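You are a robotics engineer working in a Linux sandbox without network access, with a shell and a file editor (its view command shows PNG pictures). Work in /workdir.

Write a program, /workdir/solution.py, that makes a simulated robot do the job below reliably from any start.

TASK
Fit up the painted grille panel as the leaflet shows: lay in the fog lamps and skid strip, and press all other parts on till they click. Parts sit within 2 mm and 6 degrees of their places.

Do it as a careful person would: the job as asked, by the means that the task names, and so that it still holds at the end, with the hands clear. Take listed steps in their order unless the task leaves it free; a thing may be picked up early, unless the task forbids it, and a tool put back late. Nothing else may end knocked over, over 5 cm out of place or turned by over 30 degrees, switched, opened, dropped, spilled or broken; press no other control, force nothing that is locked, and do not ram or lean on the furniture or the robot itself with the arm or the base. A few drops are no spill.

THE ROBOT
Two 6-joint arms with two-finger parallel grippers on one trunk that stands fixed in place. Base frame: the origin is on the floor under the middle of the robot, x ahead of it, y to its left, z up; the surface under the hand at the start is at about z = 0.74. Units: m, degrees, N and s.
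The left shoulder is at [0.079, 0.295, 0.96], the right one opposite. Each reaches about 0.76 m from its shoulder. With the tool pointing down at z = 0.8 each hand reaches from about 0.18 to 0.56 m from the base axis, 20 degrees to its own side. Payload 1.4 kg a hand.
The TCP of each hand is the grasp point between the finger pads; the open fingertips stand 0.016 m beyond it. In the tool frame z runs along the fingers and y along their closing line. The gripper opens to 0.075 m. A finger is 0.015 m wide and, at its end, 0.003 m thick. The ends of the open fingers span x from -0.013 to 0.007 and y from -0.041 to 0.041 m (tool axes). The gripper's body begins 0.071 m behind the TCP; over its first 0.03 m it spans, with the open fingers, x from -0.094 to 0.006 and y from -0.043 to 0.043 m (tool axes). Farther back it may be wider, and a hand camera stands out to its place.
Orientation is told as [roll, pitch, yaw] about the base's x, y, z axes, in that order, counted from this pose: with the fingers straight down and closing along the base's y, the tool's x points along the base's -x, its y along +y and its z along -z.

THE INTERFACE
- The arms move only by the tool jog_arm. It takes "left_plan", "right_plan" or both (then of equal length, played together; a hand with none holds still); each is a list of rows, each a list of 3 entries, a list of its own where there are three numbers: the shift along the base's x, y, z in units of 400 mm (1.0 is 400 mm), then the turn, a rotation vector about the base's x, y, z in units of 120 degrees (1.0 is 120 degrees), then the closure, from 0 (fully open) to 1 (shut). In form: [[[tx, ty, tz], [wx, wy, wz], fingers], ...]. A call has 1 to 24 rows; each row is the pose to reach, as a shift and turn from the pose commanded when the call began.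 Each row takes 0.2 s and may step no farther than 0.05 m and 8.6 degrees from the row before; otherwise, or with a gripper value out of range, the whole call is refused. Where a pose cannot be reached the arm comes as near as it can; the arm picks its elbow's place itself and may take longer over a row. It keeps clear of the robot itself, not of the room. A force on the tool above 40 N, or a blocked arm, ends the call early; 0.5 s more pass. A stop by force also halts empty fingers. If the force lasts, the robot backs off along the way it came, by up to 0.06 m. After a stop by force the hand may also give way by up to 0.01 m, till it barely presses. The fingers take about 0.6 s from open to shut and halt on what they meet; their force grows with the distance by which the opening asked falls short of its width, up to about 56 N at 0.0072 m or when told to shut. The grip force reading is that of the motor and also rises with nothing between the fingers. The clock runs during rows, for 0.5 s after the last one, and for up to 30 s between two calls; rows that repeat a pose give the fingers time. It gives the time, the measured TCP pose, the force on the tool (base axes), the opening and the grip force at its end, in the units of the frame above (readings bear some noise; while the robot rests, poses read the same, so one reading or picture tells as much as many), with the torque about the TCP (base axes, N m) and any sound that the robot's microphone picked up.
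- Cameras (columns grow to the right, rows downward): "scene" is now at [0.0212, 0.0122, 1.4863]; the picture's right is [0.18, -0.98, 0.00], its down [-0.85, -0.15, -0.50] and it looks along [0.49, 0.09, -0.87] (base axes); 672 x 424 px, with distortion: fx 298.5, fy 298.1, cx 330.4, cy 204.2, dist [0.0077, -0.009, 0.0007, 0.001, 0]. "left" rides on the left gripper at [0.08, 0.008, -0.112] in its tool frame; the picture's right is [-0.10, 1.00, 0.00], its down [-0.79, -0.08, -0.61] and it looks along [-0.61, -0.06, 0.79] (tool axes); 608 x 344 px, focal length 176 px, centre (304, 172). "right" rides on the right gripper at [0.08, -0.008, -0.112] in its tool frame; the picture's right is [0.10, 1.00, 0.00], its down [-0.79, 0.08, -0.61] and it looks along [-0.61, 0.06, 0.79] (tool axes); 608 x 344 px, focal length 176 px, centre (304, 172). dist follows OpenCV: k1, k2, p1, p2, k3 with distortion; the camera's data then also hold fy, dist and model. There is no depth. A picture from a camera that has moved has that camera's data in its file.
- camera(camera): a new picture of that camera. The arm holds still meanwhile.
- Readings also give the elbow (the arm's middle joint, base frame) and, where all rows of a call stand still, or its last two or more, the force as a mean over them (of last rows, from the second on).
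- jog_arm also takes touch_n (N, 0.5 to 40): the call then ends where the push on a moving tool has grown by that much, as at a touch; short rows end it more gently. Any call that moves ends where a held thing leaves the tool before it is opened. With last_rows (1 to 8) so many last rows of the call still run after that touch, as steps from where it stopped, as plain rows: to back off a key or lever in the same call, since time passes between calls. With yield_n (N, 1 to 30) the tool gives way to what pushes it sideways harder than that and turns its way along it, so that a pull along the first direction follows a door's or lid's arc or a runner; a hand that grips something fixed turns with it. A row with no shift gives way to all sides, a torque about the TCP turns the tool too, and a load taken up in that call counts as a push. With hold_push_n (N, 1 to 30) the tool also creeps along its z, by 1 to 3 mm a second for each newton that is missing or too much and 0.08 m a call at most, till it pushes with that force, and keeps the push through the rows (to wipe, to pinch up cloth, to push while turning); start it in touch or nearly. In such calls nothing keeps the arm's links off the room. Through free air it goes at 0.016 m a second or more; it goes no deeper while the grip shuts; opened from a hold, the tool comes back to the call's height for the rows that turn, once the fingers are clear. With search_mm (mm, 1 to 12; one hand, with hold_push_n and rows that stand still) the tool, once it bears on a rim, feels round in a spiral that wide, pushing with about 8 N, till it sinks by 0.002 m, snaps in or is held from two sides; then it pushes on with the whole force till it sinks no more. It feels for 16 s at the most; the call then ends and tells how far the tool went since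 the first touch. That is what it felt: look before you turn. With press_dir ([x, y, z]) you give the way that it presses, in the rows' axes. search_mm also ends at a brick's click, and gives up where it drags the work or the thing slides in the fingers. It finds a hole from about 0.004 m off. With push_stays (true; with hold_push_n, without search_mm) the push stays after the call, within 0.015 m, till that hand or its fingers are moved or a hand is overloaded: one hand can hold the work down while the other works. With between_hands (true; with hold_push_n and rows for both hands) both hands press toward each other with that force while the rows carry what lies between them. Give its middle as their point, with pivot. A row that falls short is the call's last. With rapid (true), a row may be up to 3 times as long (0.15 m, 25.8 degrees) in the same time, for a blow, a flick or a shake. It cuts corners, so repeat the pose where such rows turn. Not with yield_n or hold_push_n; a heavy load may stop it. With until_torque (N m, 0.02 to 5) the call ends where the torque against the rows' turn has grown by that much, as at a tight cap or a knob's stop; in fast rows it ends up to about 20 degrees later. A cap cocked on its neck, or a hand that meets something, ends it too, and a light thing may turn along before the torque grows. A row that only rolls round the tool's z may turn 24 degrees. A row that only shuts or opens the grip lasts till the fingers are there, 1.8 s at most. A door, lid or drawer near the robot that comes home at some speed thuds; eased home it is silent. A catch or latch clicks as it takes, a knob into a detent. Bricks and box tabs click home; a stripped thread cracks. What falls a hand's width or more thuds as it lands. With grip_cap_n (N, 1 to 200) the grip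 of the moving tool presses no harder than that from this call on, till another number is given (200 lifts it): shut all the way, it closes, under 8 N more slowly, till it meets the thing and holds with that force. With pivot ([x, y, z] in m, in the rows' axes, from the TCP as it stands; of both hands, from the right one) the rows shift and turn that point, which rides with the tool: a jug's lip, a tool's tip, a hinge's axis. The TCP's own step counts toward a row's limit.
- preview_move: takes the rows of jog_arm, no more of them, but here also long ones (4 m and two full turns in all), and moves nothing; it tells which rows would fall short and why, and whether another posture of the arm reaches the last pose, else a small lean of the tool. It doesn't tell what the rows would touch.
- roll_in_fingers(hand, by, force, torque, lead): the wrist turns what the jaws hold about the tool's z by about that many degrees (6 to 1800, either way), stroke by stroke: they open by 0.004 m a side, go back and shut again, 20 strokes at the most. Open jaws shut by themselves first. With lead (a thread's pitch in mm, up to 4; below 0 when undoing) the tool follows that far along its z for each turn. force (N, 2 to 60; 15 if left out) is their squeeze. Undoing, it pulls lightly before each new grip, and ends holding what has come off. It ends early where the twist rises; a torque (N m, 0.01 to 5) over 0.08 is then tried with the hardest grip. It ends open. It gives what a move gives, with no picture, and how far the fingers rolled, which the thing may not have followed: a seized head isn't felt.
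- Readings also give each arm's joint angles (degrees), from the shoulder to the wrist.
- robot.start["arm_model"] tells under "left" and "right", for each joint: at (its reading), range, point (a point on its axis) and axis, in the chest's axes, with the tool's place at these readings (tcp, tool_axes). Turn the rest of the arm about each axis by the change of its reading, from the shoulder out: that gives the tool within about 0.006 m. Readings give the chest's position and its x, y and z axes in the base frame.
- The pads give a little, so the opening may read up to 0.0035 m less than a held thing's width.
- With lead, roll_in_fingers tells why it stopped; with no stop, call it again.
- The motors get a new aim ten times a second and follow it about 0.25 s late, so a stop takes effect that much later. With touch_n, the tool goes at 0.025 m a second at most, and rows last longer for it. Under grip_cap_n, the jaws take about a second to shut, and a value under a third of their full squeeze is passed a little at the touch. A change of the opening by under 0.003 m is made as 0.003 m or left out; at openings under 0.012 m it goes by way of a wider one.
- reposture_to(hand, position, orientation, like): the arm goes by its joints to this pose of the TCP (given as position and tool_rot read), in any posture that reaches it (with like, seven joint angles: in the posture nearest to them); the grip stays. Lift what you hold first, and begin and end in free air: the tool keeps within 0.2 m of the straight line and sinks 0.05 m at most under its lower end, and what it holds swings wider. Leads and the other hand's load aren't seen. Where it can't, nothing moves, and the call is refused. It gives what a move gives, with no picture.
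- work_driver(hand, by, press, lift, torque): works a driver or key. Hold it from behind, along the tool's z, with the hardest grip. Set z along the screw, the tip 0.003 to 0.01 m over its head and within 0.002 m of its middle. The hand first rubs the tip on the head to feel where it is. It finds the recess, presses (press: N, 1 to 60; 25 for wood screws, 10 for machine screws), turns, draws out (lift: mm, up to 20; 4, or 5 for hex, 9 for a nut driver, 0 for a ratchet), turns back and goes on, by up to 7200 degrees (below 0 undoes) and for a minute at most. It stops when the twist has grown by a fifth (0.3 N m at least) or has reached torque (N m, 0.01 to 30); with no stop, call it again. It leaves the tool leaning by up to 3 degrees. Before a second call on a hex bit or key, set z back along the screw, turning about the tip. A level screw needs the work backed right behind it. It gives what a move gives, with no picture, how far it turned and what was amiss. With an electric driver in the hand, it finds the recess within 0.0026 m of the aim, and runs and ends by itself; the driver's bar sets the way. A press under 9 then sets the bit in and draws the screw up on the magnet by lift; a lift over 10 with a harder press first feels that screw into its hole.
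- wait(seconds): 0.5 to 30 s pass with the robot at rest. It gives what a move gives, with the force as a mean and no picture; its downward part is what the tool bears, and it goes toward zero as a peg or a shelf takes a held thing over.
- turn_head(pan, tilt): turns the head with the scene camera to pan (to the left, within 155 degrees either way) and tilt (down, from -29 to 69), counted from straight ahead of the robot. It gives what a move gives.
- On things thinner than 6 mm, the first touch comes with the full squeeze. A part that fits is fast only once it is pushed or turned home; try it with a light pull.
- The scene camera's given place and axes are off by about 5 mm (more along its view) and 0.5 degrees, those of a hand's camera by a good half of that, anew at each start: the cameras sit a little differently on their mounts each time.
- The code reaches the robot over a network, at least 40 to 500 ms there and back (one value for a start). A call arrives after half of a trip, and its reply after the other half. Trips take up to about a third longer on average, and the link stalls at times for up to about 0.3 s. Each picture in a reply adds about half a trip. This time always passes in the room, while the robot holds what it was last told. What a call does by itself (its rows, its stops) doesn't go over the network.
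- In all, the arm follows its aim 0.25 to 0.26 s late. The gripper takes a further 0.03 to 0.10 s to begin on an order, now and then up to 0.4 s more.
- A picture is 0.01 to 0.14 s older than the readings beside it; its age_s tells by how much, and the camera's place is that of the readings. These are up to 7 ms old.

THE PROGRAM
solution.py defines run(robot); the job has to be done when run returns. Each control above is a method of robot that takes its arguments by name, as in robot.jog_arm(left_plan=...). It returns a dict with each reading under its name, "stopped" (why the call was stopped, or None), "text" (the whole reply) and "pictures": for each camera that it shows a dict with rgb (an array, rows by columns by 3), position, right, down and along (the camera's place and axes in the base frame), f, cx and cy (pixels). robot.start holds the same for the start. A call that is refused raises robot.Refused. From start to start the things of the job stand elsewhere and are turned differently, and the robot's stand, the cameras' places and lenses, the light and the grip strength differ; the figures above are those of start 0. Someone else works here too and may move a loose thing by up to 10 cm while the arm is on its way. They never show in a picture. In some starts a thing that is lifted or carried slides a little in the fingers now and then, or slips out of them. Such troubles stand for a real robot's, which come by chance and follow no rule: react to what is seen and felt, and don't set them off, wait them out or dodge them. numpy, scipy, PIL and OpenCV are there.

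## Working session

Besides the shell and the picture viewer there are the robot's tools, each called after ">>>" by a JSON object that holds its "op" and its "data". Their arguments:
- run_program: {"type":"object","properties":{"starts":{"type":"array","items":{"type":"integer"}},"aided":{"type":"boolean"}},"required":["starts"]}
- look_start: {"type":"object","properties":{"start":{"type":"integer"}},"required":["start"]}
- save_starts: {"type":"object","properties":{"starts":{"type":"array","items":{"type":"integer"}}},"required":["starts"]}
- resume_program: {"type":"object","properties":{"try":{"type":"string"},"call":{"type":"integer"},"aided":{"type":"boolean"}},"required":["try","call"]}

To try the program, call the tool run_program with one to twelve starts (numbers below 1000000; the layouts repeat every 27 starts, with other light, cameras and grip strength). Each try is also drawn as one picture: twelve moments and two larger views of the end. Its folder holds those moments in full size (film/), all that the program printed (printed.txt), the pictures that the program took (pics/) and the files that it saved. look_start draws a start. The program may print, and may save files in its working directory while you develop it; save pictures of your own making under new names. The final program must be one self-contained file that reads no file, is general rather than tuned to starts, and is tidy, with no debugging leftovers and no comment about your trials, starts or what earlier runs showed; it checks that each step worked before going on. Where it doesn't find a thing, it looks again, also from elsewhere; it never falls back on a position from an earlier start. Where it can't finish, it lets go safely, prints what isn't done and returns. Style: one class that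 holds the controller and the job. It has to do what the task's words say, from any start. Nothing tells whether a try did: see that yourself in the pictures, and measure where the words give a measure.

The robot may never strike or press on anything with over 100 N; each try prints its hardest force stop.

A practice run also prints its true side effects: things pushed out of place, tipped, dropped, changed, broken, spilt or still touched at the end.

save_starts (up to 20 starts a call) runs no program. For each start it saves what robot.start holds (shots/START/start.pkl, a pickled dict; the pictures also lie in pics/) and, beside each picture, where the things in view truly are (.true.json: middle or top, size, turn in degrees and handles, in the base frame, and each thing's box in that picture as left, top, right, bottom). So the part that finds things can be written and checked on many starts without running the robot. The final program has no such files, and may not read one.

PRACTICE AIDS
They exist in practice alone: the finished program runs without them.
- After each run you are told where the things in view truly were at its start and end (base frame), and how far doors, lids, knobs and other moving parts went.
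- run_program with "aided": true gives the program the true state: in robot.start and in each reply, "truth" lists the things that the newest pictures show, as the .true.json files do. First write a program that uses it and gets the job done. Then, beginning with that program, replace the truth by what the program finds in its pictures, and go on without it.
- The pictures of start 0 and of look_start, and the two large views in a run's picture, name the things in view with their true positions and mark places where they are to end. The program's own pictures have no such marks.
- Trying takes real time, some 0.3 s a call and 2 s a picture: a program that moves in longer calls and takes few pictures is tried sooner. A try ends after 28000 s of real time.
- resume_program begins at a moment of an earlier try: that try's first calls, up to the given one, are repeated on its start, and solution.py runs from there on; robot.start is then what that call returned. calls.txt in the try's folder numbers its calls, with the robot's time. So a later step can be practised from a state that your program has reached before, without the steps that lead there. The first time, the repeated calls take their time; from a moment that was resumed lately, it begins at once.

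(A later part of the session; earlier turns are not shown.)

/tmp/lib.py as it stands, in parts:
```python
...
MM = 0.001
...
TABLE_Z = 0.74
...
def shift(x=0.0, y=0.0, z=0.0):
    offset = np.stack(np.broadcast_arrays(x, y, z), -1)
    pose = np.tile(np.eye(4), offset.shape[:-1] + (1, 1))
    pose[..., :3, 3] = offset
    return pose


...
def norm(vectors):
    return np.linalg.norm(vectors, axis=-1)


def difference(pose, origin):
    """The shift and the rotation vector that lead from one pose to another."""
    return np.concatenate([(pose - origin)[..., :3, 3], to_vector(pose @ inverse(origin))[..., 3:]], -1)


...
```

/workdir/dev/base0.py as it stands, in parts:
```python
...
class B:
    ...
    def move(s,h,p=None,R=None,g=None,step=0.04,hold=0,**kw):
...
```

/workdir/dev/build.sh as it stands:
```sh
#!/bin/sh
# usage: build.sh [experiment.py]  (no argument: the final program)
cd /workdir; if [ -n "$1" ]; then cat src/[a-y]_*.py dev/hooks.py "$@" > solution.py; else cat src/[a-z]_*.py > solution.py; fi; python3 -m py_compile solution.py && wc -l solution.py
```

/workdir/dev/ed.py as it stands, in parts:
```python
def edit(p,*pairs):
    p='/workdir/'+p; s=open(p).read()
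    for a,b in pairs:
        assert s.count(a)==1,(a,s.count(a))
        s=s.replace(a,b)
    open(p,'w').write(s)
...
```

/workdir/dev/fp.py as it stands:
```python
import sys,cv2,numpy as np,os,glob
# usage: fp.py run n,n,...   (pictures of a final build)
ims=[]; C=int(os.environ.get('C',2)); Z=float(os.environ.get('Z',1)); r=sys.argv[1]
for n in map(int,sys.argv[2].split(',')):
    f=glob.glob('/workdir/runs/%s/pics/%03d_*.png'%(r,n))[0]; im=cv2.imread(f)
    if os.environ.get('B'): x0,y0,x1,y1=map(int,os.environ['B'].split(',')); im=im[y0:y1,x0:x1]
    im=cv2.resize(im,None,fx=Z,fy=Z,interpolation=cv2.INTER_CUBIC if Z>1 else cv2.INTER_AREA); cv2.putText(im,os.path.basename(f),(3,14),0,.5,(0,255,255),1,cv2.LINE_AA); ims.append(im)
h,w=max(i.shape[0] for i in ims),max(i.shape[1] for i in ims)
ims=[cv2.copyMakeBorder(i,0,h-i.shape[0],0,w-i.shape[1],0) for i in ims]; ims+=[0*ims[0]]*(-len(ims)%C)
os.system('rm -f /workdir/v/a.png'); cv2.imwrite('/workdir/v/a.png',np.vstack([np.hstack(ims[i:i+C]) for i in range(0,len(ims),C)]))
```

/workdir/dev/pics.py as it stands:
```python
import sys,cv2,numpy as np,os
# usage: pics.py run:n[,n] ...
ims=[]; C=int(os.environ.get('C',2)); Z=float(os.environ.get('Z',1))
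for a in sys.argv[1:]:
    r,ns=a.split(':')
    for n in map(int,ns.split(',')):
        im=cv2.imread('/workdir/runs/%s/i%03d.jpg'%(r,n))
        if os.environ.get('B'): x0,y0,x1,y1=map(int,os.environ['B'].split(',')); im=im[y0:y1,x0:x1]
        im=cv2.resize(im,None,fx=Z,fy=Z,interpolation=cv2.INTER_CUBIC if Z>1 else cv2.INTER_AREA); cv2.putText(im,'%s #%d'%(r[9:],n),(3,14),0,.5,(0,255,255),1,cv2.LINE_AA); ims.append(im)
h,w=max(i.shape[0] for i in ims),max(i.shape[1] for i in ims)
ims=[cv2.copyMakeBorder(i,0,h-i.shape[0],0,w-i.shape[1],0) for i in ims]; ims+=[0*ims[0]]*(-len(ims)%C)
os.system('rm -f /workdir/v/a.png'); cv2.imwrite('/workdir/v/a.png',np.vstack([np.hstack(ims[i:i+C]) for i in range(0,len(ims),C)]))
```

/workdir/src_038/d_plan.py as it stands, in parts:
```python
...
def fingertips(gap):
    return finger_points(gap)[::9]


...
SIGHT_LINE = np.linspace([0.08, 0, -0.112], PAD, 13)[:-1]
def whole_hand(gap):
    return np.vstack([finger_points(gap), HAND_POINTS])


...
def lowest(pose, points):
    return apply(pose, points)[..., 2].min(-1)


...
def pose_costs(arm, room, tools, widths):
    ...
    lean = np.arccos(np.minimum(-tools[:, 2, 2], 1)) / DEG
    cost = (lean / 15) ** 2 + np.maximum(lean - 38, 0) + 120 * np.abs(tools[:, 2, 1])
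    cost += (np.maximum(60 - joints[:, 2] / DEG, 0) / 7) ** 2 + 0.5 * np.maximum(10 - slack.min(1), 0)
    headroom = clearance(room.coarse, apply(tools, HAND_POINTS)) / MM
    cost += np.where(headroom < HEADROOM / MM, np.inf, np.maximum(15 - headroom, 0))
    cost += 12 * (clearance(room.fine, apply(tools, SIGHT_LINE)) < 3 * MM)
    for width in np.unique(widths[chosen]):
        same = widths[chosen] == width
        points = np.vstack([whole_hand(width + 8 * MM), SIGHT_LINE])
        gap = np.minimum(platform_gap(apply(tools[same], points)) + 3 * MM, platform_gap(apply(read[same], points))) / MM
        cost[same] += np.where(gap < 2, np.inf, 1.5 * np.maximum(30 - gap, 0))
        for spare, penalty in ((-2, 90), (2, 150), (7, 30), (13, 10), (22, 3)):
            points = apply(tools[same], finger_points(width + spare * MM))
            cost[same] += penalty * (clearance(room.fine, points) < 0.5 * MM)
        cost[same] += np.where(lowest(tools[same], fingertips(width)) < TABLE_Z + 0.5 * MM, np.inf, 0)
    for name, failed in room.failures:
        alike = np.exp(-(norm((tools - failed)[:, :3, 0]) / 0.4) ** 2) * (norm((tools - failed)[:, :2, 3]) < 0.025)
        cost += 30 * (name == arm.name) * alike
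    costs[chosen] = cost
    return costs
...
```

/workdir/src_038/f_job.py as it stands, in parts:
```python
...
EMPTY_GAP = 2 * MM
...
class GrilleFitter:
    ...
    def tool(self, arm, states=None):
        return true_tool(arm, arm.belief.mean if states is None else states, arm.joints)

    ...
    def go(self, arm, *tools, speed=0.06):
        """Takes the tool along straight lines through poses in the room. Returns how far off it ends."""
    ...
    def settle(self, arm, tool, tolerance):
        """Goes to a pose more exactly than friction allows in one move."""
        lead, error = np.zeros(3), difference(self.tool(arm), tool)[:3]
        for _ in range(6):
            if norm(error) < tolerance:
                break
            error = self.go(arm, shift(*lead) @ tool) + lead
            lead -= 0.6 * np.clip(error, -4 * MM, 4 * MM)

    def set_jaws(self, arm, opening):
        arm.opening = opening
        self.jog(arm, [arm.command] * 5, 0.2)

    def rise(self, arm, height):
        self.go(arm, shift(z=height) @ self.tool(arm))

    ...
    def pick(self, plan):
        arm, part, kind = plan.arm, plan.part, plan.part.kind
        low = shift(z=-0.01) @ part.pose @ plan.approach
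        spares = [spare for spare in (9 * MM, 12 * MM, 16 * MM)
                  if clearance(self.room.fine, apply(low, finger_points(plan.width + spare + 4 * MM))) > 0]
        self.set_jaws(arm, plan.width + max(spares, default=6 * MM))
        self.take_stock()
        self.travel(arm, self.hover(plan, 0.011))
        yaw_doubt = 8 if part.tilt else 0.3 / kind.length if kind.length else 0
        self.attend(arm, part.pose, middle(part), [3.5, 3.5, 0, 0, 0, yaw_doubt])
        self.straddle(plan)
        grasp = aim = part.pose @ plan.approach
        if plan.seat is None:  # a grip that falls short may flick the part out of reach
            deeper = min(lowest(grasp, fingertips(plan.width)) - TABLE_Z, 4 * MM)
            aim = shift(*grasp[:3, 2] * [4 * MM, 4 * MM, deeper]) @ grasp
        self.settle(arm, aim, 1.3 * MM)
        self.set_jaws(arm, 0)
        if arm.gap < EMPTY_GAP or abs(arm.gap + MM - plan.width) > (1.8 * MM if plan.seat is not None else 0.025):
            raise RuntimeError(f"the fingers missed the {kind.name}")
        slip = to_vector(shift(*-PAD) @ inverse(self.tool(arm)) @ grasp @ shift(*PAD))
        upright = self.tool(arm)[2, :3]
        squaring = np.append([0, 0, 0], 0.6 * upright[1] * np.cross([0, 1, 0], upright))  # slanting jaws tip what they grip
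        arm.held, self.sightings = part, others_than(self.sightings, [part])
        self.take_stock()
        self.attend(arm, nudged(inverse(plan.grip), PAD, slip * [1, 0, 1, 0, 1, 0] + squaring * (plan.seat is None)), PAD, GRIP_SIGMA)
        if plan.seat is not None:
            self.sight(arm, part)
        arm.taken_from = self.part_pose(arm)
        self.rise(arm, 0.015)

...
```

```bash
cd /workdir && cat > /tmp/e.py <<'E'
exec(open('/workdir/dev/ed.py').read())
edit('src/d_plan.py',
('''        points = np.vstack([whole_hand(width + 8 * MM), SIGHT_LINE])
''','''        points = np.vstack([whole_hand(width + 10 * MM), SIGHT_LINE])
'''),
('''        cost[same] += np.where(gap < 2, np.inf, 1.5 * np.maximum(30 - gap, 0))
''','''        cost[same] += np.interp(gap, [2, 9, 30], [110, 32, 0], left=np.inf)
'''))
edit('src/f_job.py',
('''        """Goes to a pose more exactly than friction allows in one move."""
        lead, error = np.zeros(3), difference(self.tool(arm), tool)[:3]
        for _ in range(6):
            if norm(error) < tolerance:
                break
            error = self.go(arm, shift(*lead) @ tool) + lead
            lead -= 0.6 * np.clip(error, -4 * MM, 4 * MM)
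''','''        """Goes to a pose more exactly than friction allows in one move. The longer that takes, the less it asks for."""
        lead, error = np.zeros(3), difference(self.tool(arm), tool)[:3]
        for step in range(12):
            if norm(error) < tolerance * max(step / 3.5, 1):
                break
            error = self.go(arm, shift(*lead) @ tool) + lead
            lead = np.clip(lead - 0.6 * np.clip(error, -4 * MM, 4 * MM), -10 * MM, 10 * MM)
'''),
('''        self.settle(arm, aim, 1.3 * MM)
        self.set_jaws(arm, 0)
        if arm.gap < EMPTY_GAP or''','''        lift = max(TABLE_Z + MM - lowest(aim, fingertips(arm.gap)), 0)  # fingers that drag on the table don't line up
        self.settle(arm, shift(z=lift) @ aim, 1.3 * MM)
        if lift > 2 * MM:
            self.rise(arm, -lift)
        self.set_jaws(arm, 0)
        if arm.gap < EMPTY_GAP or'''))
E
python3 /tmp/e.py; OMP_NUM_THREADS=1 timeout 500 python3 dev/t_edge.py; cat dev/full.py
```

```text
shortest chr 0.166 cost 304 STOP lean 40 slant 35 w 13 gap [7.3 4.  7.8 4.7]
shortest chr 0.175 cost 226 STOP lean 28 slant -27 w 12 gap [10.2  6.7  9.8  7. ]
long chrome  0.181 cost 162 STOP lean 17 slant -12 w 11 gap [9.2 7.5 9.5 7.8]
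shortest chr 0.19 cost 186 STOP lean 24 slant 20 w 12 gap [9.2 7.6 9.9 8.3]
shortest chr 0.205 cost 131 STOP lean 14 slant -8 w 11 gap [14.1 12.9 14.7 13.5]
long chrome  0.21 cost 119 seat lean 20 slant 0 w 12 gap [1.3 1.3 2.4 2.4]
shortest chr 0.216 cost 28 seat lean 28 slant 0 w 12 gap [15.9 14.3 16.5 15. ]
front camera 0.2 cost 162 STOP lean 22 slant -0 w 26 gap [18.1 18.1 20.1 20.1]
fog lamp 0.205 cost 8 seat lean 28 slant 0 w 48 gap [29.3 28.2 29.5 28.4]
parking sens 0.21 cost 41 STOP lean 28 slant 0 w 22 gap [31.  31.  32.8 32.8]
push rivet 0.2 cost 29 seat lean 35 slant -0 w 16 gap [22.7 22.7 23.1 23.1]
push rivet 0.19 cost 29 seat lean 35 slant -0 w 16 gap [22.7 22.7 23.  23. ]
CAP=4000
def body(j): j.run(); j.take_picture('scene')
```

```bash
cd /workdir && dev/build.sh dev/full.py
```

```text
1856 solution.py
```

>>> {"op": "run_program", "data": {"starts": [2043,2052,2055,2063,2064,2068,2069,2070,2074,2075,2076,2078], "aided": true}}

```text
start 2043: the program ran to its end; ended at 2245 s after 998 calls; force stops 0; side effects: none; picture: runs/042_start2043/film.png
truly, at the start (base frame, m): fog lamp middle [0.205, 0.388, 0.758], turned 7.0 degrees; fog lamp middle [0.566, 0.428, 0.758], turned -76.0 degrees; skid strip middle [0.452, -0.365, 0.746], turned 2.0 degrees; longest chrome slat middle [0.205, 0.218, 0.747], turned -85.0 degrees; long chrome slat middle [0.259, -0.089, 0.747], turned -85.0 degrees; short chrome slat middle [0.181, 0.012, 0.747], turned 101.0 degrees; shortest chrome slat middle [0.261, 0.262, 0.747], turned 121.0 degrees; lamp ring middle [0.483, 0.435, 0.749], turned 18.0 degrees; lamp ring middle [0.428, 0.523, 0.749], turned 13.0 degrees; running lamp middle [0.3, 0.398, 0.749], turned -38.0 degrees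; running lamp middle [0.265, 0.558, 0.749], turned -112.0 degrees; parking sensor middle [0.461, -0.31, 0.75], turned 106.0 degrees; parking sensor middle [0.278, -0.414, 0.75], turned 2.0 degrees; radar cover middle [0.623, -0.205, 0.748], turned -134.0 degrees; front camera middle [0.2, -0.141, 0.751], turned 110.0 degrees; towing eye cover middle [0.489, -0.184, 0.748], turned 80.0 degrees
truly, at the end (base frame, m): fog lamp middle [0.443, -0.087, 0.776], turned -159.0 degrees; fog lamp middle [0.408, 0.283, 0.776], turned -100.0 degrees; skid strip middle [0.338, 0.09, 0.777], turned 95.0 degrees; longest chrome slat middle [0.497, 0.105, 0.779], turned -85.0 degrees; long chrome slat middle [0.469, 0.102, 0.779], turned -85.0 degrees; short chrome slat middle [0.442, 0.1, 0.779], turned 95.0 degrees; shortest chrome slat middle [0.414, 0.097, 0.779], turned 96.0 degrees; lamp ring middle [0.408, 0.283, 0.783], turned 144.0 degrees; lamp ring middle [0.443, -0.087, 0.783], turned 75.0 degrees; running lamp middle [0.474, 0.291, 0.776], turned 95.0 degrees; running lamp middle [0.509, -0.083, 0.776], turned 95.0 degrees; parking sensor middle [0.401, -0.029, 0.772], turned -87.0 degrees; parking sensor middle [0.378, 0.218, 0.772], turned 13.0 degrees; radar cover middle [0.37, 0.153, 0.775], turned -85.0 degrees; front camera middle [0.376, 0.093, 0.775], turned 95.0 degrees; towing eye cover middle [0.381, 0.034, 0.775], turned 106.0 degrees

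start 2052: the program ran to its end; ended at 1817 s after 893 calls; force stops 0; side effects: none; picture: runs/042_start2052/film.png
truly, at the start (base frame, m): fog lamp middle [0.41, 0.502, 0.758], turned -97.0 degrees; fog lamp middle [0.271, 0.518, 0.758], turned 159.0 degrees; skid strip middle [0.457, -0.327, 0.746], turned 3.0 degrees; longest chrome slat middle [0.283, 0.222, 0.747], turned 88.0 degrees; long chrome slat middle [0.324, -0.047, 0.747], turned -82.0 degrees; short chrome slat middle [0.401, -0.177, 0.747], turned 7.0 degrees; shortest chrome slat middle [0.367, 0.075, 0.747], turned 96.0 degrees; lamp ring middle [0.545, 0.39, 0.749], turned 129.0 degrees; lamp ring middle [0.384, 0.355, 0.749], turned 76.0 degrees; running lamp middle [0.443, 0.574, 0.749], turned -1.0 degrees; running lamp middle [0.235, 0.173, 0.749], turned 96.0 degrees; parking sensor middle [0.621, 0.161, 0.75], turned -51.0 degrees; parking sensor middle [0.464, -0.256, 0.75], turned -4.0 degrees; radar cover middle [0.616, 0.063, 0.748], turned -98.0 degrees; front camera middle [0.582, -0.163, 0.751], turned -16.0 degrees; towing eye cover middle [0.271, -0.242, 0.748], turned 130.0 degrees
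truly, at the end (base frame, m): fog lamp middle [0.464, 0.287, 0.776], turned 112.0 degrees; fog lamp middle [0.503, -0.083, 0.776], turned -19.0 degrees; skid strip middle [0.397, 0.093, 0.777], turned 96.0 degrees; longest chrome slat middle [0.556, 0.11, 0.779], turned 96.0 degrees; long chrome slat middle [0.528, 0.107, 0.779], turned -84.0 degrees; short chrome slat middle [0.5, 0.104, 0.779], turned 96.0 degrees; shortest chrome slat middle [0.472, 0.101, 0.779], turned 96.0 degrees; lamp ring middle [0.465, 0.287, 0.783], turned 11.0 degrees; lamp ring middle [0.503, -0.083, 0.783], turned -147.0 degrees; running lamp middle [0.53, 0.296, 0.776], turned -84.0 degrees; running lamp middle [0.569, -0.078, 0.776], turned -84.0 degrees; parking sensor middle [0.435, 0.222, 0.772], turned -50.0 degrees; parking sensor middle [0.461, -0.025, 0.772], turned 33.0 degrees; radar cover middle [0.428, 0.157, 0.775], turned -84.0 degrees; front camera middle [0.434, 0.097, 0.775], turned 96.0 degrees; towing eye cover middle [0.441, 0.037, 0.775], turned 18.0 degrees

start 2055: the program ran to its end; ended at 2350 s after 1040 calls; force stops 0; side effects: none; picture: runs/042_start2055/film.png
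truly, at the start (base frame, m): fog lamp middle [0.713, 0.08, 0.758], turned 59.0 degrees; fog lamp middle [0.733, 0.304, 0.758], turned -52.0 degrees; skid strip middle [0.567, -0.449, 0.746], turned -3.0 degrees; longest chrome slat middle [0.342, 0.219, 0.747], turned -92.0 degrees; long chrome slat middle [0.379, -0.045, 0.747], turned -85.0 degrees; short chrome slat middle [0.35, -0.065, 0.747], turned 95.0 degrees; shortest chrome slat middle [0.403, 0.069, 0.747], turned -82.0 degrees; lamp ring middle [0.425, 0.304, 0.749], turned -135.0 degrees; lamp ring middle [0.523, 0.406, 0.749], turned -151.0 degrees; running lamp middle [0.654, 0.291, 0.749], turned 88.0 degrees; running lamp middle [0.314, 0.426, 0.749], turned 15.0 degrees; parking sensor middle [0.697, 0.001, 0.75], turned -162.0 degrees; parking sensor middle [0.687, -0.207, 0.75], turned -154.0 degrees; radar cover middle [0.478, -0.246, 0.748], turned 174.0 degrees; front camera middle [0.329, -0.393, 0.751], turned -53.0 degrees; towing eye cover middle [0.358, -0.465, 0.748], turned 3.0 degrees
truly, at the end (base frame, m): fog lamp middle [0.524, 0.2, 0.776], turned -69.0 degrees; fog lamp middle [0.559, -0.17, 0.776], turned -12.0 degrees; skid strip middle [0.454, 0.006, 0.777], turned 95.0 degrees; longest chrome slat middle [0.613, 0.022, 0.779], turned -85.0 degrees; long chrome slat middle [0.586, 0.019, 0.779], turned -84.0 degrees; short chrome slat middle [0.558, 0.016, 0.779], turned 95.0 degrees; shortest chrome slat middle [0.53, 0.014, 0.779], turned -85.0 degrees; lamp ring middle [0.559, -0.17, 0.783], turned -116.0 degrees; lamp ring middle [0.524, 0.2, 0.783], turned 33.0 degrees; running lamp middle [0.625, -0.166, 0.776], turned 95.0 degrees; running lamp middle [0.59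, 0.208, 0.776], turned 95.0 degrees; parking sensor middle [0.518, -0.112, 0.772], turned 71.0 degrees; parking sensor middle [0.494, 0.135, 0.772], turned -148.0 degrees; radar cover middle [0.486, 0.07, 0.775], turned 96.0 degrees; front camera middle [0.492, 0.01, 0.775], turned 96.0 degrees; towing eye cover middle [0.498, -0.049, 0.775], turned 90.0 degrees

start 2063: the program ran to its end; ended at 1946 s after 930 calls; force stops 0; side effects: none; picture: runs/042_start2063/film.png
truly, at the start (base frame, m): fog lamp middle [0.676, 0.255, 0.758], turned -93.0 degrees; fog lamp middle [0.596, 0.466, 0.758], turned -154.0 degrees; skid strip middle [0.53, -0.316, 0.746], turned 2.0 degrees; longest chrome slat middle [0.37, 0.332, 0.747], turned -93.0 degrees; long chrome slat middle [0.353, 0.079, 0.747], turned -87.0 degrees; short chrome slat middle [0.297, 0.039, 0.747], turned -95.0 degrees; shortest chrome slat middle [0.306, 0.3, 0.747], turned -112.0 degrees; lamp ring middle [0.571, 0.599, 0.749], turned 104.0 degrees; lamp ring middle [0.359, 0.639, 0.749], turned -117.0 degrees; running lamp middle [0.474, 0.593, 0.749], turned -19.0 degrees; running lamp middle [0.525, 0.488, 0.749], turned -70.0 degrees; parking sensor middle [0.656, 0.13, 0.75], turned -70.0 degrees; parking sensor middle [0.545, -0.07, 0.75], turned -49.0 degrees; radar cover middle [0.276, -0.278, 0.748], turned -170.0 degrees; front camera middle [0.695, 0.001, 0.751], turned 133.0 degrees; towing eye cover middle [0.439, -0.094, 0.748], turned -144.0 degrees
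truly, at the end (base frame, m): fog lamp middle [0.519, -0.005, 0.776], turned -130.0 degrees; fog lamp middle [0.524, 0.368, 0.776], turned 132.0 degrees; skid strip middle [0.434, 0.182, 0.777], turned 89.0 degrees; longest chrome slat middle [0.594, 0.18, 0.779], turned -91.0 degrees; long chrome slat middle [0.566, 0.181, 0.779], turned 89.0 degrees; short chrome slat middle [0.538, 0.181, 0.779], turned 89.0 degrees; shortest chrome slat middle [0.51, 0.182, 0.779], turned 89.0 degrees; lamp ring middle [0.52, -0.005, 0.783], turned 26.0 degrees; lamp ring middle [0.525, 0.367, 0.783], turned -114.0 degrees; running lamp middle [0.586, -0.008, 0.776], turned -91.0 degrees; running lamp middle [0.591, 0.368, 0.776], turned -91.0 degrees; parking sensor middle [0.488, 0.306, 0.772], turned -96.0 degrees; parking sensor middle [0.484, 0.058, 0.772], turned -39.0 degrees; radar cover middle [0.473, 0.242, 0.775], turned -91.0 degrees; front camera middle [0.472, 0.182, 0.775], turned 90.0 degrees; towing eye cover middle [0.471, 0.122, 0.775], turned 105.0 degrees

start 2064: the program ran to its end; ended at 2013 s after 970 calls; force stops 0; side effects: none; picture: runs/042_start2064/film.png
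truly, at the start (base frame, m): fog lamp middle [0.574, 0.31, 0.758], turned 47.0 degrees; fog lamp middle [0.209, 0.452, 0.758], turned 142.0 degrees; skid strip middle [0.369, -0.372, 0.746], turned 6.0 degrees; longest chrome slat middle [0.194, 0.277, 0.747], turned -83.0 degrees; long chrome slat middle [0.18, 0.02, 0.747], turned -89.0 degrees; short chrome slat middle [0.238, -0.065, 0.747], turned -84.0 degrees; shortest chrome slat middle [0.291, 0.147, 0.747], turned -78.0 degrees; lamp ring middle [0.385, 0.408, 0.749], turned 113.0 degrees; lamp ring middle [0.572, 0.545, 0.749], turned -141.0 degrees; running lamp middle [0.633, 0.479, 0.749], turned -162.0 degrees; running lamp middle [0.267, 0.32, 0.749], turned 120.0 degrees; parking sensor middle [0.447, -0.452, 0.75], turned 43.0 degrees; parking sensor middle [0.551, -0.221, 0.75], turned -57.0 degrees; radar cover middle [0.472, -0.292, 0.748], turned 19.0 degrees; front camera middle [0.394, -0.283, 0.751], turned -46.0 degrees; towing eye cover middle [0.369, -0.163, 0.748], turned -145.0 degrees
truly, at the end (base frame, m): fog lamp middle [0.403, 0.272, 0.776], turned 33.0 degrees; fog lamp middle [0.436, -0.098, 0.776], turned -16.0 degrees; skid strip middle [0.332, 0.08, 0.777], turned 95.0 degrees; longest chrome slat middle [0.491, 0.094, 0.779], turned -85.0 degrees; long chrome slat middle [0.464, 0.091, 0.779], turned -85.0 degrees; short chrome slat middle [0.436, 0.089, 0.779], turned -85.0 degrees; shortest chrome slat middle [0.408, 0.086, 0.779], turned -85.0 degrees; lamp ring middle [0.403, 0.273, 0.783], turned -76.0 degrees; lamp ring middle [0.436, -0.098, 0.783], turned -85.0 degrees; running lamp middle [0.502, -0.094, 0.776], turned 95.0 degrees; running lamp middle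 [0.469, 0.281, 0.776], turned 95.0 degrees; parking sensor middle [0.373, 0.208, 0.772], turned -145.0 degrees; parking sensor middle [0.395, -0.039, 0.772], turned 155.0 degrees; radar cover middle [0.365, 0.143, 0.775], turned 95.0 degrees; front camera middle [0.37, 0.083, 0.775], turned 95.0 degrees; towing eye cover middle [0.375, 0.023, 0.775], turned 47.0 degrees

start 2068: the program ran to its end; ended at 2264 s after 995 calls; force stops 0; side effects: none; picture: runs/042_start2068/film.png
truly, at the start (base frame, m): fog lamp middle [0.472, 0.463, 0.758], turned 18.0 degrees; fog lamp middle [0.714, 0.333, 0.758], turned -36.0 degrees; skid strip middle [0.348, -0.435, 0.746], turned -5.0 degrees; longest chrome slat middle [0.263, 0.232, 0.747], turned -99.0 degrees; long chrome slat middle [0.26, -0.111, 0.747], turned 84.0 degrees; short chrome slat middle [0.21, -0.119, 0.747], turned -88.0 degrees; shortest chrome slat middle [0.323, 0.208, 0.747], turned -79.0 degrees; lamp ring middle [0.564, 0.329, 0.749], turned -18.0 degrees; lamp ring middle [0.368, 0.348, 0.749], turned -88.0 degrees; running lamp middle [0.649, 0.431, 0.749], turned -93.0 degrees; running lamp middle [0.465, 0.321, 0.749], turned 111.0 degrees; parking sensor middle [0.603, -0.139, 0.75], turned -3.0 degrees; parking sensor middle [0.376, -0.368, 0.75], turned -77.0 degrees; radar cover middle [0.544, -0.411, 0.748], turned -120.0 degrees; front camera middle [0.453, -0.291, 0.751], turned 139.0 degrees; towing eye cover middle [0.342, -0.531, 0.748], turned 23.0 degrees
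truly, at the end (base frame, m): fog lamp middle [0.461, 0.178, 0.776], turned -73.0 degrees; fog lamp middle [0.428, -0.192, 0.776], turned -78.0 degrees; skid strip middle [0.357, 0.001, 0.777], turned 85.0 degrees; longest chrome slat middle [0.517, -0.013, 0.779], turned -95.0 degrees; long chrome slat middle [0.489, -0.011, 0.779], turned 85.0 degrees; short chrome slat middle [0.461, -0.008, 0.779], turned 85.0 degrees; shortest chrome slat middle [0.433, -0.006, 0.779], turned -95.0 degrees; lamp ring middle [0.461, 0.178, 0.783], turned -165.0 degrees; lamp ring middle [0.429, -0.192, 0.783], turned -66.0 degrees; running lamp middle [0.494, -0.2, 0.776], turned -95.0 degrees; running lamp middle [0.527, 0.175, 0.776], turned -95.0 degrees; parking sensor middle [0.42, 0.12, 0.772], turned 37.0 degrees; parking sensor middle [0.398, -0.127, 0.772], turned 148.0 degrees; radar cover middle [0.4, 0.057, 0.775], turned -95.0 degrees; front camera middle [0.395, -0.003, 0.775], turned 85.0 degrees; towing eye cover middle [0.39, -0.062, 0.775], turned 140.0 degrees

start 2069: the program ran to its end; ended at 1815 s after 911 calls; force stops 0; side effects: none; picture: runs/042_start2069/film.png
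truly, at the start (base frame, m): fog lamp middle [0.328, 0.555, 0.758], turned 84.0 degrees; fog lamp middle [0.593, 0.334, 0.758], turned -137.0 degrees; skid strip middle [0.49, -0.37, 0.746], turned -174.0 degrees; longest chrome slat middle [0.298, 0.151, 0.747], turned -89.0 degrees; long chrome slat middle [0.34, 0.021, 0.747], turned -85.0 degrees; short chrome slat middle [0.262, -0.117, 0.747], turned -92.0 degrees; shortest chrome slat middle [0.357, 0.306, 0.747], turned -93.0 degrees; lamp ring middle [0.426, 0.369, 0.749], turned -143.0 degrees; lamp ring middle [0.54, 0.534, 0.749], turned 60.0 degrees; running lamp middle [0.364, 0.459, 0.749], turned -139.0 degrees; running lamp middle [0.429, 0.522, 0.749], turned -98.0 degrees; parking sensor middle [0.357, -0.182, 0.75], turned 148.0 degrees; parking sensor middle [0.443, -0.45, 0.75], turned 34.0 degrees; radar cover middle [0.45, -0.291, 0.748], turned 23.0 degrees; front camera middle [0.652, -0.159, 0.751], turned -12.0 degrees; towing eye cover middle [0.604, -0.253, 0.748], turned -176.0 degrees
truly, at the end (base frame, m): fog lamp middle [0.499, 0.252, 0.776], turned 101.0 degrees; fog lamp middle [0.501, -0.119, 0.776], turned 118.0 degrees; skid strip middle [0.412, 0.066, 0.777], turned -90.0 degrees; longest chrome slat middle [0.572, 0.067, 0.779], turned 90.0 degrees; long chrome slat middle [0.544, 0.066, 0.779], turned 90.0 degrees; short chrome slat middle [0.516, 0.066, 0.779], turned -90.0 degrees; shortest chrome slat middle [0.488, 0.066, 0.779], turned 90.0 degrees; lamp ring middle [0.499, 0.252, 0.783], turned 1.0 degrees; lamp ring middle [0.501, -0.12, 0.783], turned -32.0 degrees; running lamp middle [0.567, -0.121, 0.776], turned -90.0 degrees; running lamp middle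 [0.565, 0.255, 0.776], turned -90.0 degrees; parking sensor middle [0.465, -0.058, 0.772], turned 36.0 degrees; parking sensor middle [0.464, 0.19, 0.772], turned -170.0 degrees; radar cover middle [0.45, 0.126, 0.775], turned 90.0 degrees; front camera middle [0.45, 0.066, 0.775], turned 90.0 degrees; towing eye cover middle [0.451, 0.006, 0.775], turned -139.0 degrees

start 2070: the program ran to its end; ended at 2096 s after 934 calls; force stops 0; side effects: none; picture: runs/042_start2070/film.png
truly, at the start (base frame, m): fog lamp middle [0.205, 0.388, 0.758], turned 7.0 degrees; fog lamp middle [0.566, 0.428, 0.758], turned -76.0 degrees; skid strip middle [0.452, -0.365, 0.746], turned 2.0 degrees; longest chrome slat middle [0.205, 0.218, 0.747], turned -85.0 degrees; long chrome slat middle [0.259, -0.089, 0.747], turned -85.0 degrees; short chrome slat middle [0.181, 0.012, 0.747], turned 101.0 degrees; shortest chrome slat middle [0.261, 0.262, 0.747], turned 121.0 degrees; lamp ring middle [0.483, 0.435, 0.749], turned 18.0 degrees; lamp ring middle [0.428, 0.523, 0.749], turned 13.0 degrees; running lamp middle [0.3, 0.398, 0.749], turned -38.0 degrees; running lamp middle [0.265, 0.558, 0.749], turned -112.0 degrees; parking sensor middle [0.461, -0.31, 0.75], turned 106.0 degrees; parking sensor middle [0.278, -0.414, 0.75], turned 2.0 degrees; radar cover middle [0.623, -0.205, 0.748], turned -134.0 degrees; front camera middle [0.2, -0.141, 0.751], turned 110.0 degrees; towing eye cover middle [0.489, -0.184, 0.748], turned 80.0 degrees
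truly, at the end (base frame, m): fog lamp middle [0.443, -0.087, 0.776], turned -150.0 degrees; fog lamp middle [0.408, 0.284, 0.776], turned 14.0 degrees; skid strip middle [0.338, 0.09, 0.777], turned 95.0 degrees; longest chrome slat middle [0.497, 0.105, 0.779], turned 95.0 degrees; long chrome slat middle [0.469, 0.102, 0.779], turned -85.0 degrees; short chrome slat middle [0.442, 0.1, 0.779], turned -85.0 degrees; shortest chrome slat middle [0.414, 0.097, 0.779], turned 95.0 degrees; lamp ring middle [0.408, 0.283, 0.783], turned 114.0 degrees; lamp ring middle [0.443, -0.087, 0.783], turned 76.0 degrees; running lamp middle [0.509, -0.083, 0.776], turned -85.0 degrees; running lamp middle [0.474, 0.291, 0.776], turned 95.0 degrees; parking sensor middle [0.378, 0.218, 0.772], turned 78.0 degrees; parking sensor middle [0.401, -0.029, 0.772], turned 126.0 degrees; radar cover middle [0.37, 0.153, 0.775], turned -84.0 degrees; front camera middle [0.376, 0.093, 0.775], turned 95.0 degrees; towing eye cover middle [0.381, 0.034, 0.775], turned -24.0 degrees

start 2074: the program ran to its end; ended at 2323 s after 1086 calls; force stops 0; side effects: none; picture: runs/042_start2074/film.png
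truly, at the start (base frame, m): fog lamp middle [0.619, 0.261, 0.758], turned -122.0 degrees; fog lamp middle [0.735, 0.225, 0.758], turned 125.0 degrees; skid strip middle [0.673, -0.553, 0.746], turned -8.0 degrees; longest chrome slat middle [0.368, 0.023, 0.747], turned -92.0 degrees; long chrome slat middle [0.462, -0.066, 0.747], turned 93.0 degrees; short chrome slat middle [0.379, -0.233, 0.747], turned -88.0 degrees; shortest chrome slat middle [0.419, -0.092, 0.747], turned 97.0 degrees; lamp ring middle [0.759, 0.115, 0.749], turned -134.0 degrees; lamp ring middle [0.704, 0.359, 0.749], turned -141.0 degrees; running lamp middle [0.465, 0.259, 0.749], turned -176.0 degrees; running lamp middle [0.414, 0.191, 0.749], turned -113.0 degrees; parking sensor middle [0.615, -0.424, 0.75], turned -18.0 degrees; parking sensor middle [0.418, -0.258, 0.75], turned -92.0 degrees; radar cover middle [0.384, -0.527, 0.748], turned 94.0 degrees; front camera middle [0.539, -0.424, 0.751], turned 180.0 degrees; towing eye cover middle [0.34, -0.281, 0.748], turned 103.0 degrees
truly, at the end (base frame, m): fog lamp middle [0.579, 0.099, 0.776], turned -149.0 degrees; fog lamp middle [0.589, -0.273, 0.776], turned 85.0 degrees; skid strip middle [0.496, -0.09, 0.777], turned 92.0 degrees; longest chrome slat middle [0.656, -0.085, 0.779], turned -88.0 degrees; long chrome slat middle [0.628, -0.086, 0.779], turned -88.0 degrees; short chrome slat middle [0.6, -0.087, 0.779], turned 92.0 degrees; shortest chrome slat middle [0.572, -0.087, 0.779], turned -88.0 degrees; lamp ring middle [0.579, 0.099, 0.783], turned -138.0 degrees; lamp ring middle [0.589, -0.273, 0.783], turned -47.0 degrees; running lamp middle [0.655, -0.273, 0.776], turned 92.0 degrees; running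 lamp middle [0.645, 0.103, 0.776], turned -88.0 degrees; parking sensor middle [0.545, 0.036, 0.772], turned 50.0 degrees; parking sensor middle [0.551, -0.212, 0.772], turned -5.0 degrees; radar cover middle [0.532, -0.028, 0.775], turned 92.0 degrees; front camera middle [0.534, -0.088, 0.775], turned 92.0 degrees; towing eye cover middle [0.536, -0.148, 0.775], turned 148.0 degrees

start 2075: the program ran to its end; ended at 2564 s after 1036 calls; force stops 0; side effects: none; picture: runs/042_start2075/film.png
truly, at the start (base frame, m): fog lamp middle [0.662, 0.241, 0.758], turned 6.0 degrees; fog lamp middle [0.649, 0.079, 0.758], turned -46.0 degrees; skid strip middle [0.546, -0.439, 0.746], turned 0.0 degrees; longest chrome slat middle [0.271, 0.142, 0.747], turned -95.0 degrees; long chrome slat middle [0.506, -0.222, 0.747], turned 176.0 degrees; short chrome slat middle [0.284, -0.102, 0.747], turned -93.0 degrees; shortest chrome slat middle [0.336, 0.182, 0.747], turned 65.0 degrees; lamp ring middle [0.548, 0.33, 0.749], turned -98.0 degrees; lamp ring middle [0.531, 0.479, 0.749], turned 153.0 degrees; running lamp middle [0.607, 0.419, 0.749], turned 101.0 degrees; running lamp middle [0.359, 0.362, 0.749], turned -48.0 degrees; parking sensor middle [0.367, -0.108, 0.75], turned -148.0 degrees; parking sensor middle [0.647, -0.168, 0.75], turned 12.0 degrees; radar cover middle [0.592, -0.289, 0.748], turned 37.0 degrees; front camera middle [0.712, -0.169, 0.751], turned 67.0 degrees; towing eye cover middle [0.347, -0.171, 0.748], turned 36.0 degrees
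truly, at the end (base frame, m): fog lamp middle [0.51, 0.212, 0.776], turned -57.0 degrees; fog lamp middle [0.49, -0.16, 0.776], turned -63.0 degrees; skid strip middle [0.412, 0.031, 0.777], turned 87.0 degrees; longest chrome slat middle [0.572, 0.022, 0.779], turned -93.0 degrees; long chrome slat middle [0.544, 0.024, 0.779], turned -93.0 degrees; short chrome slat middle [0.516, 0.025, 0.779], turned -93.0 degrees; shortest chrome slat middle [0.488, 0.027, 0.779], turned 87.0 degrees; lamp ring middle [0.51, 0.212, 0.783], turned -102.0 degrees; lamp ring middle [0.49, -0.159, 0.783], turned 81.0 degrees; running lamp middle [0.556, -0.165, 0.776], turned -93.0 degrees; running lamp middle [0.576, 0.211, 0.776], turned -93.0 degrees; parking sensor middle [0.457, -0.096, 0.772], turned -7.0 degrees; parking sensor middle [0.471, 0.152, 0.772], turned 22.0 degrees; radar cover middle [0.453, 0.089, 0.775], turned 87.0 degrees; front camera middle [0.45, 0.029, 0.775], turned 87.0 degrees; towing eye cover middle [0.447, -0.031, 0.775], turned 81.0 degrees

start 2076: the program ran to its end; ended at 2161 s after 1076 calls; force stops 0; side effects: none; picture: runs/042_start2076/film.png
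truly, at the start (base frame, m): fog lamp middle [0.454, 0.4, 0.758], turned 30.0 degrees; fog lamp middle [0.335, 0.614, 0.758], turned -147.0 degrees; skid strip middle [0.486, -0.322, 0.746], turned -86.0 degrees; longest chrome slat middle [0.263, 0.254, 0.747], turned -91.0 degrees; long chrome slat middle [0.384, 0.057, 0.747], turned -92.0 degrees; short chrome slat middle [0.324, 0.001, 0.747], turned -90.0 degrees; shortest chrome slat middle [0.363, 0.262, 0.747], turned -74.0 degrees; lamp ring middle [0.305, 0.52, 0.749], turned -142.0 degrees; lamp ring middle [0.689, 0.35, 0.749], turned 8.0 degrees; running lamp middle [0.311, 0.427, 0.749], turned -51.0 degrees; running lamp middle [0.62, 0.539, 0.749], turned -123.0 degrees; parking sensor middle [0.633, 0.049, 0.75], turned -141.0 degrees; radar cover middle [0.283, -0.09, 0.748], turned 79.0 degrees; front camera middle [0.535, -0.204, 0.751], turned -46.0 degrees; towing eye cover middle [0.654, -0.154, 0.748], turned -86.0 degrees; push rivet middle [0.431, -0.364, 0.746], turned 73.0 degrees
truly, at the end (base frame, m): fog lamp middle [0.527, -0.047, 0.776], turned -51.0 degrees; fog lamp middle [0.483, 0.322, 0.776], turned 118.0 degrees; skid strip middle [0.418, 0.127, 0.777], turned -83.0 degrees; longest chrome slat middle [0.577, 0.146, 0.779], turned -83.0 degrees; long chrome slat middle [0.549, 0.143, 0.779], turned 97.0 degrees; short chrome slat middle [0.521, 0.14, 0.779], turned -83.0 degrees; shortest chrome slat middle [0.493, 0.136, 0.779], turned -83.0 degrees; lamp ring middle [0.483, 0.322, 0.783], turned 132.0 degrees; lamp ring middle [0.527, -0.047, 0.783], turned -46.0 degrees; running lamp middle [0.549, 0.332, 0.776], turned -83.0 degrees; running lamp middle [0.593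, -0.041, 0.776], turned 97.0 degrees; parking sensor middle [0.455, 0.257, 0.772], turned 29.0 degrees; parking sensor middle [0.484, 0.01, 0.772], turned 44.0 degrees; radar cover middle [0.448, 0.192, 0.775], turned 97.0 degrees; front camera middle [0.455, 0.132, 0.775], turned 97.0 degrees; towing eye cover middle [0.462, 0.072, 0.775], turned -116.0 degrees

start 2078: the program ran to its end; ended at 1997 s after 933 calls; force stops 0; side effects: none; picture: runs/042_start2078/film.png
truly, at the start (base frame, m): fog lamp middle [0.646, 0.175, 0.758], turned 99.0 degrees; fog lamp middle [0.692, 0.305, 0.758], turned 106.0 degrees; skid strip middle [0.581, -0.487, 0.746], turned -100.0 degrees; longest chrome slat middle [0.334, 0.155, 0.747], turned -89.0 degrees; long chrome slat middle [0.342, -0.19, 0.747], turned -90.0 degrees; short chrome slat middle [0.284, -0.181, 0.747], turned -107.0 degrees; shortest chrome slat middle [0.372, 0.126, 0.747], turned -91.0 degrees; lamp ring middle [0.563, 0.243, 0.749], turned -85.0 degrees; lamp ring middle [0.55, 0.363, 0.749], turned -78.0 degrees; running lamp middle [0.457, 0.241, 0.749], turned -133.0 degrees; running lamp middle [0.388, 0.275, 0.749], turned -109.0 degrees; parking sensor middle [0.641, -0.075, 0.75], turned 21.0 degrees; radar cover middle [0.51, -0.418, 0.748], turned -4.0 degrees; front camera middle [0.31, -0.544, 0.751], turned 91.0 degrees; towing eye cover middle [0.431, -0.611, 0.748], turned 126.0 degrees; push rivet middle [0.475, -0.352, 0.746], turned -55.0 degrees
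truly, at the end (base frame, m): fog lamp middle [0.525, 0.108, 0.776], turned 49.0 degrees; fog lamp middle [0.506, -0.264, 0.776], turned -156.0 degrees; skid strip middle [0.428, -0.074, 0.777], turned 87.0 degrees; longest chrome slat middle [0.588, -0.082, 0.779], turned -93.0 degrees; long chrome slat middle [0.56, -0.08, 0.779], turned 87.0 degrees; short chrome slat middle [0.532, -0.079, 0.779], turned 87.0 degrees; shortest chrome slat middle [0.504, -0.077, 0.779], turned -93.0 degrees; lamp ring middle [0.507, -0.264, 0.783], turned -27.0 degrees; lamp ring middle [0.525, 0.108, 0.783], turned -87.0 degrees; running lamp middle [0.572, -0.269, 0.776], turned 87.0 degrees; running lamp middle [0.591, 0.107, 0.776], turned -93.0 degrees; parking sensor middle [0.474, -0.2, 0.772], turned 129.0 degrees; parking sensor middle [0.486, 0.048, 0.772], turned -3.0 degrees; radar cover middle [0.469, -0.016, 0.775], turned 87.0 degrees; front camera middle [0.466, -0.075, 0.775], turned 87.0 degrees; towing eye cover middle [0.463, -0.135, 0.775], turned 9.0 degrees
```

```bash
cd /workdir && for d in runs/042_start*; do echo "== ${d#runs/}"; grep -h "PRINT\|END\|CAP\|Error" $d/log.txt | cut -c1-150; done; OMP_NUM_THREADS=1 timeout 500 python3 dev/pickset.py 042 | grep "MISS\|^stop" | cut -c1-170
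```

```text
== 042_start2043
 271  677.5 PRINT Trouble: the shortest chrome slat isn't where it was seen.
 998 2244.9 END fitted 20 clicks 17 fails 4 real 1834 cpu 163
== 042_start2052
 216  488.4 PRINT Trouble: the shortest chrome slat isn't where it was seen.
 893 1816.8 END fitted 20 clicks 17 fails 2 real 1527 cpu 109
== 042_start2055
1040 2349.7 END fitted 20 clicks 17 fails 2 real 1876 cpu 180
== 042_start2063
 205  484.5 PRINT Trouble: the short chrome slat isn't where it was seen.
 930 1945.7 END fitted 20 clicks 17 fails 1 real 1585 cpu 104
== 042_start2064
 970 2012.9 END fitted 20 clicks 17 fails 0 real 1701 cpu 136
== 042_start2068
 870 1985.1 PRINT Trouble: the push rivet doesn't go in.
 934 2123.6 PRINT Trouble: the fingers missed the push rivet.
 995 2262.8 END fitted 20 clicks 17 fails 2 real 2026 cpu 123
== 042_start2069
 383  784.9 PRINT Trouble: the running lamp isn't where it was seen.
 911 1814.8 END fitted 20 clicks 17 fails 1 real 1494 cpu 113
== 042_start2070
 934 2095.2 END fitted 20 clicks 17 fails 3 real 1739 cpu 138
== 042_start2074
1086 2322.7 END fitted 20 clicks 17 fails 0 real 1899 cpu 144
== 042_start2075
 671 1680.0 PRINT Trouble: the front camera isn't home.
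1036 2563.4 END fitted 20 clicks 17 fails 2 real 2001 cpu 112
== 042_start2076
 245  534.4 PRINT Trouble: the fog lamp isn't where it was seen.
 777 1553.3 PRINT Trouble: the skid strip isn't home.
1076 2160.8 END fitted 20 clicks 17 fails 2 real 1768 cpu 136
== 042_start2078
 933 1996.7 END fitted 20 clicks 17 fails 0 real 1663 cpu 127
stop 0 233 miss 0 iters [ 0 50 60 60 44 12  7] miss by iters []
stop 1 69 miss 1 iters [ 0 24 16 12  6  5  2  1  0  1  0  0  2] miss by iters [0 0 0 0 0 0 0 0 0 1]
042_start2068 rivet STOP 9 [-1.4  1.4  2.6] tool [ 2.8  0.  -1.6] Fz 8 slant -5 lean 24 MISS
```

```bash
cd /workdir && cat dev/sl.sh; awk '$1>=790 && $1<=975' runs/042_start2068/log.txt | grep -v " fit \|notice\|truth\|parts" | cut -c1-165 | awk 'NR<14 || NR>36' | head -70; grep -h STRIPHOME runs/042*/log.txt | cut -c1-150
```

```text
#!/bin/sh
# usage: sl.sh run from to -> slat sightings only
awk -v a=$2 -v b=$3 '$1>=a && $1<=b' /workdir/runs/$1/log.txt | grep -E "notice|PLAN|PRINT|LOOKR|truth" | python3 -c "
import sys,re
for l in sys.stdin:
    l=re.sub(r' (fog|ring|run|sens|tow|cam|radar|rivet|strip|None)(/\d+)?\([^)]*\)[wpt]-?[\d.]+','',l.rstrip())
    l=re.sub(r'^ *(\d+) +[\d.]+ +',r'\1 ',l).replace(' | extra',' |').replace('notice ','')
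    if not re.match(r'\d+ #\d+ *\| *$',l): print(l[:150])
"
 790 1793.0  picked #193 gap 14.1 grip [ -0.1   0.   -1.4 -14.9  -0.    1.2] 
 793 1800.3   #194 at [ 8.8 16.3  6.1 -0.2  0.2 -0.1] Fz 0 
 800 1816.5 PLAN rivet right cost 14 at [ 270.1 -118.6] [  0 -39  83] -> [  0  36 130] w16 seat #195 
 803 1825.4   sight #196 [17.2 -0.8 18.  -1.9  0.  -2.9] 
 805 1830.4   felt 0.0 True
 806 1830.4   sight #197 [ 1.  -1.3 -3.4  0.1  0.2  0.1] 
 810 1837.4  picked #198 gap 15.1 grip [-0.9 -0.1 -1.2 -0.  -0.1 -0. ] 
 812 1842.9   #199 at [ 2.3  0.3 34.8  0.  -0.7  0.3] Fz 0 
 814 1845.4   #200 at [ 1.8 -0.9 25.  -0.  -0.3  0.4] Fz 1 
 818 1855.3   #201 at [-2.1 -2.5 21.6 -0.2  0.5  0.1] Fz 6 
 822 1865.2   #202 at [-1.6 -0.  21.3  0.1  0.8 -0.1] Fz 5 
 826 1875.1   #203 at [-2.   1.1 21.4  0.2  0.8 -0.1] Fz 6 
 830 1885.1   #204 at [-1.7 -1.1 21.5 -0.   0.4 -0.1] Fz 6 
 912 2076.3   press rivet right L18/-0 [11, 17, 4] ok
 916 2088.3 PLAN rivet right cost 184 at [ 212.6 -276.5] [ -4  24 -40] -> [ -4  24 -80] w22 STOP [ 389.4 -387.4] #225 
 919 2099.0   sight #226 [-7.8  0.4 20.8 -0.9 -0.2  1.6] 
 934 2123.6 PRINT Trouble: the fingers missed the push rivet.
 939 2137.6 PLAN rivet right cost 210 at [ 212.3 -274.2] [ -8  17 -46] -> [   5   23 -108] w22 STOP [ 319.  -434.9] #227 
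 943 2151.2   sight #228 [-7.6 -1.3 25.8  0.1 -0.5 -0.6] 
 945 2156.0   felt -0.1 True
 946 2156.0   sight #229 [ 0.2 -0.6 -1.4 -0.2 -1.   0.3] 
 951 2164.8  picked #229 gap 15.5 grip [-2.9 -0.  -0.5  4.7 -0.5  1.5] 
 953 2169.9   #230 at [-3.9 18.   6.6  0.   0.4  0.3] Fz 0 
 960 2188.5 PLAN rivet right cost 15 at [ 318.3 -434.1] [  0 -39 -69] -> [  0  36 -95] w16 seat #231 
 963 2197.3   sight #232 [14.8  1.5 21.5 -0.6 -0.2 -0. ] 
 965 2202.1   felt 0.3 True
 966 2202.1   sight #233 [-1.2  1.7 -2.  -0.2  0.5  0.6] 
 970 2208.3  picked #234 gap 14.6 grip [ 0.7  0.1 -0.7  0.  -0.   0. ] 
 973 2216.1   #235 at [ 1.9  1.8 35.6  0.  -0.3 -0. ] Fz 1 
 975 2218.4   #236 at [ 1.2 -0.8 24.   0.  -0.2 -0.2] Fz 1 
 775 1747.7 STRIPHOME True [-0.4  0.5  0.3 -0.  -0.   0. ] true-ref [ 4.1 -3.8 -0. ] yaw 95 tilt 0
 724 1481.6 STRIPHOME True [ 0.8 -1.5  0.8  0.  -0.  -0.3] true-ref [ 4.  -2.1 -0. ] yaw 96 tilt 0
 844 1936.7 STRIPHOME True [ 0.5  0.1 -0.1 -0.  -0.   0.1] true-ref [-1.7 -1.  -0. ] yaw 96 tilt 0
 743 1524.3 STRIPHOME True [ 1.  -0.9  1.5  0.  -0.  -0.4] true-ref [ 3.1 13.2 -0. ] yaw 89 tilt 0
 732 1522.7 STRIPHOME True [-0.8  0.3 -0.4 -0.  -0.  -0. ] true-ref [ 1.2  9.3 -0. ] yaw 95 tilt 0
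 701 1594.0 STRIPHOME True [-0.2 -0.  -0.3 -0.  -0.   0. ] true-ref [-0.6  3.4 -0. ] yaw 85 tilt 0
 738 1467.2 STRIPHOME True [ 0.2  0.4  0.5 -0.  -0.  -0.1] true-ref [-6.3  1.2 -0. ] yaw -90 tilt 0
 727 1628.9 STRIPHOME True [ 0.9 -0.8  0.5 -0.  -0.  -0. ] true-ref [-1.   3.7 -0. ] yaw 95 tilt 0
 854 1822.9 STRIPHOME True [-1.   0.  -0.7  0.  -0.   0. ] true-ref [-6.5 -0.4 -0. ] yaw 91 tilt 0
 855 2112.2 STRIPHOME True [-0.5  0.5 -0.4  0.  -0.  -0.1] true-ref [-4.6 -6.3 -0. ] yaw 87 tilt 0
 777 1553.3 STRIPHOME False [ 3.  -1.8  2.2  0.  -0.  -0.4] true-ref [-1.4  4.3 -0. ] yaw 97 tilt 0
 856 1700.4 STRIPHOME True [ 0.2 -0.5  0.3  0.  -0.   0.1] true-ref [-1.4  3.3 -0. ] yaw -83 tilt 0
 781 1690.0 STRIPHOME True [ 0.2 -0.1  0.2 -0.  -0.  -0.2] true-ref [-1.  -7.5 -0. ] yaw 87 tilt 0
```

```bash
cd /workdir && awk '$1>=830 && $1<=905' runs/042_start2068/log.txt | grep -v " fit \|notice\|truth\|parts" | cut -c1-130; C=4 Z=2 B=220,70,390,240 python3 dev/pics.py 042_start2068:199,200,202,209,213,214,235,236
```

```text
 830 1885.1   #204 at [-1.7 -1.1 21.5 -0.   0.4 -0.1] Fz 6 
 834 1895.0   #205 at [ 1.2  2.  21.6  0.2  0.8 -0.2] Fz 5 
 838 1905.1   #206 at [-1.5  1.7 21.2  0.4  0.6  0.4] Fz 6 
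 842 1915.2   #207 at [ 0.8 -0.4 21.2  0.2  0.5 -0.3] Fz 6 
 846 1925.0   #208 at [ 1.7  1.9 21.3  0.1  0.8 -0.2] Fz 7 
 850 1934.9   #209 at [-4.4 -0.  20.5  0.2  0.6 -0.3] Fz 6 
 854 1944.9   #210 at [ 5.9 -0.8 21.2 -0.   0.5 -0. ] Fz 6 
 858 1955.1   #211 at [ 1.7  2.8 21.2  0.1  0.2 -0.1] Fz 6 
 862 1965.0   #212 at [-0.4 -0.5 21.   0.   0.5 -0.4] Fz 6 
 866 1975.1   #213 at [ 7.3  1.9 21.1 -0.1  0.3 -0.1] Fz 5 
 870 1985.1   #214 at [-3.   2.6 21.   0.3  0.3 -0.5] Fz 6 
 870 1985.1 PRINT Trouble: the push rivet doesn't go in.
 873 1993.1   #215 at [ 50.3  63.8  -0.8 -27.5 -71.7 -37. ] Fz 2 
 879 2007.9 PLAN rivet right cost 15 at [ 264.8 -114.2] [  0 -39  80] -> [  0  36 160] w16 seat #216 
 882 2016.6   sight #217 [16.8 -2.6 20.6  0.5  0.1  0.2] 
 884 2021.6   felt -0.0 True
 885 2021.6   sight #218 [-1.2 -0.8 -1.5  0.2  0.5 -0.6] 
 889 2028.6  picked #219 gap 14.6 grip [-0.8  0.2 -0.2  0.  -0.  -0. ] 
 892 2036.3   #220 at [ 1.9 -0.6 35.4  0.1 -0.5  0.3] Fz 1 
 894 2038.7   #221 at [ 1.3 -1.2 24.8  0.  -0.2  0.3] Fz 0 
 898 2048.6   #222 at [ 0.4  0.7  3.7  0.3 -1.6  0. ] Fz 2 
 900 2050.8   #223 at [ 0.   0.3  3.5  0.1 -1.2  0. ] Fz 2 
 900 2050.8  inserted rivet
```

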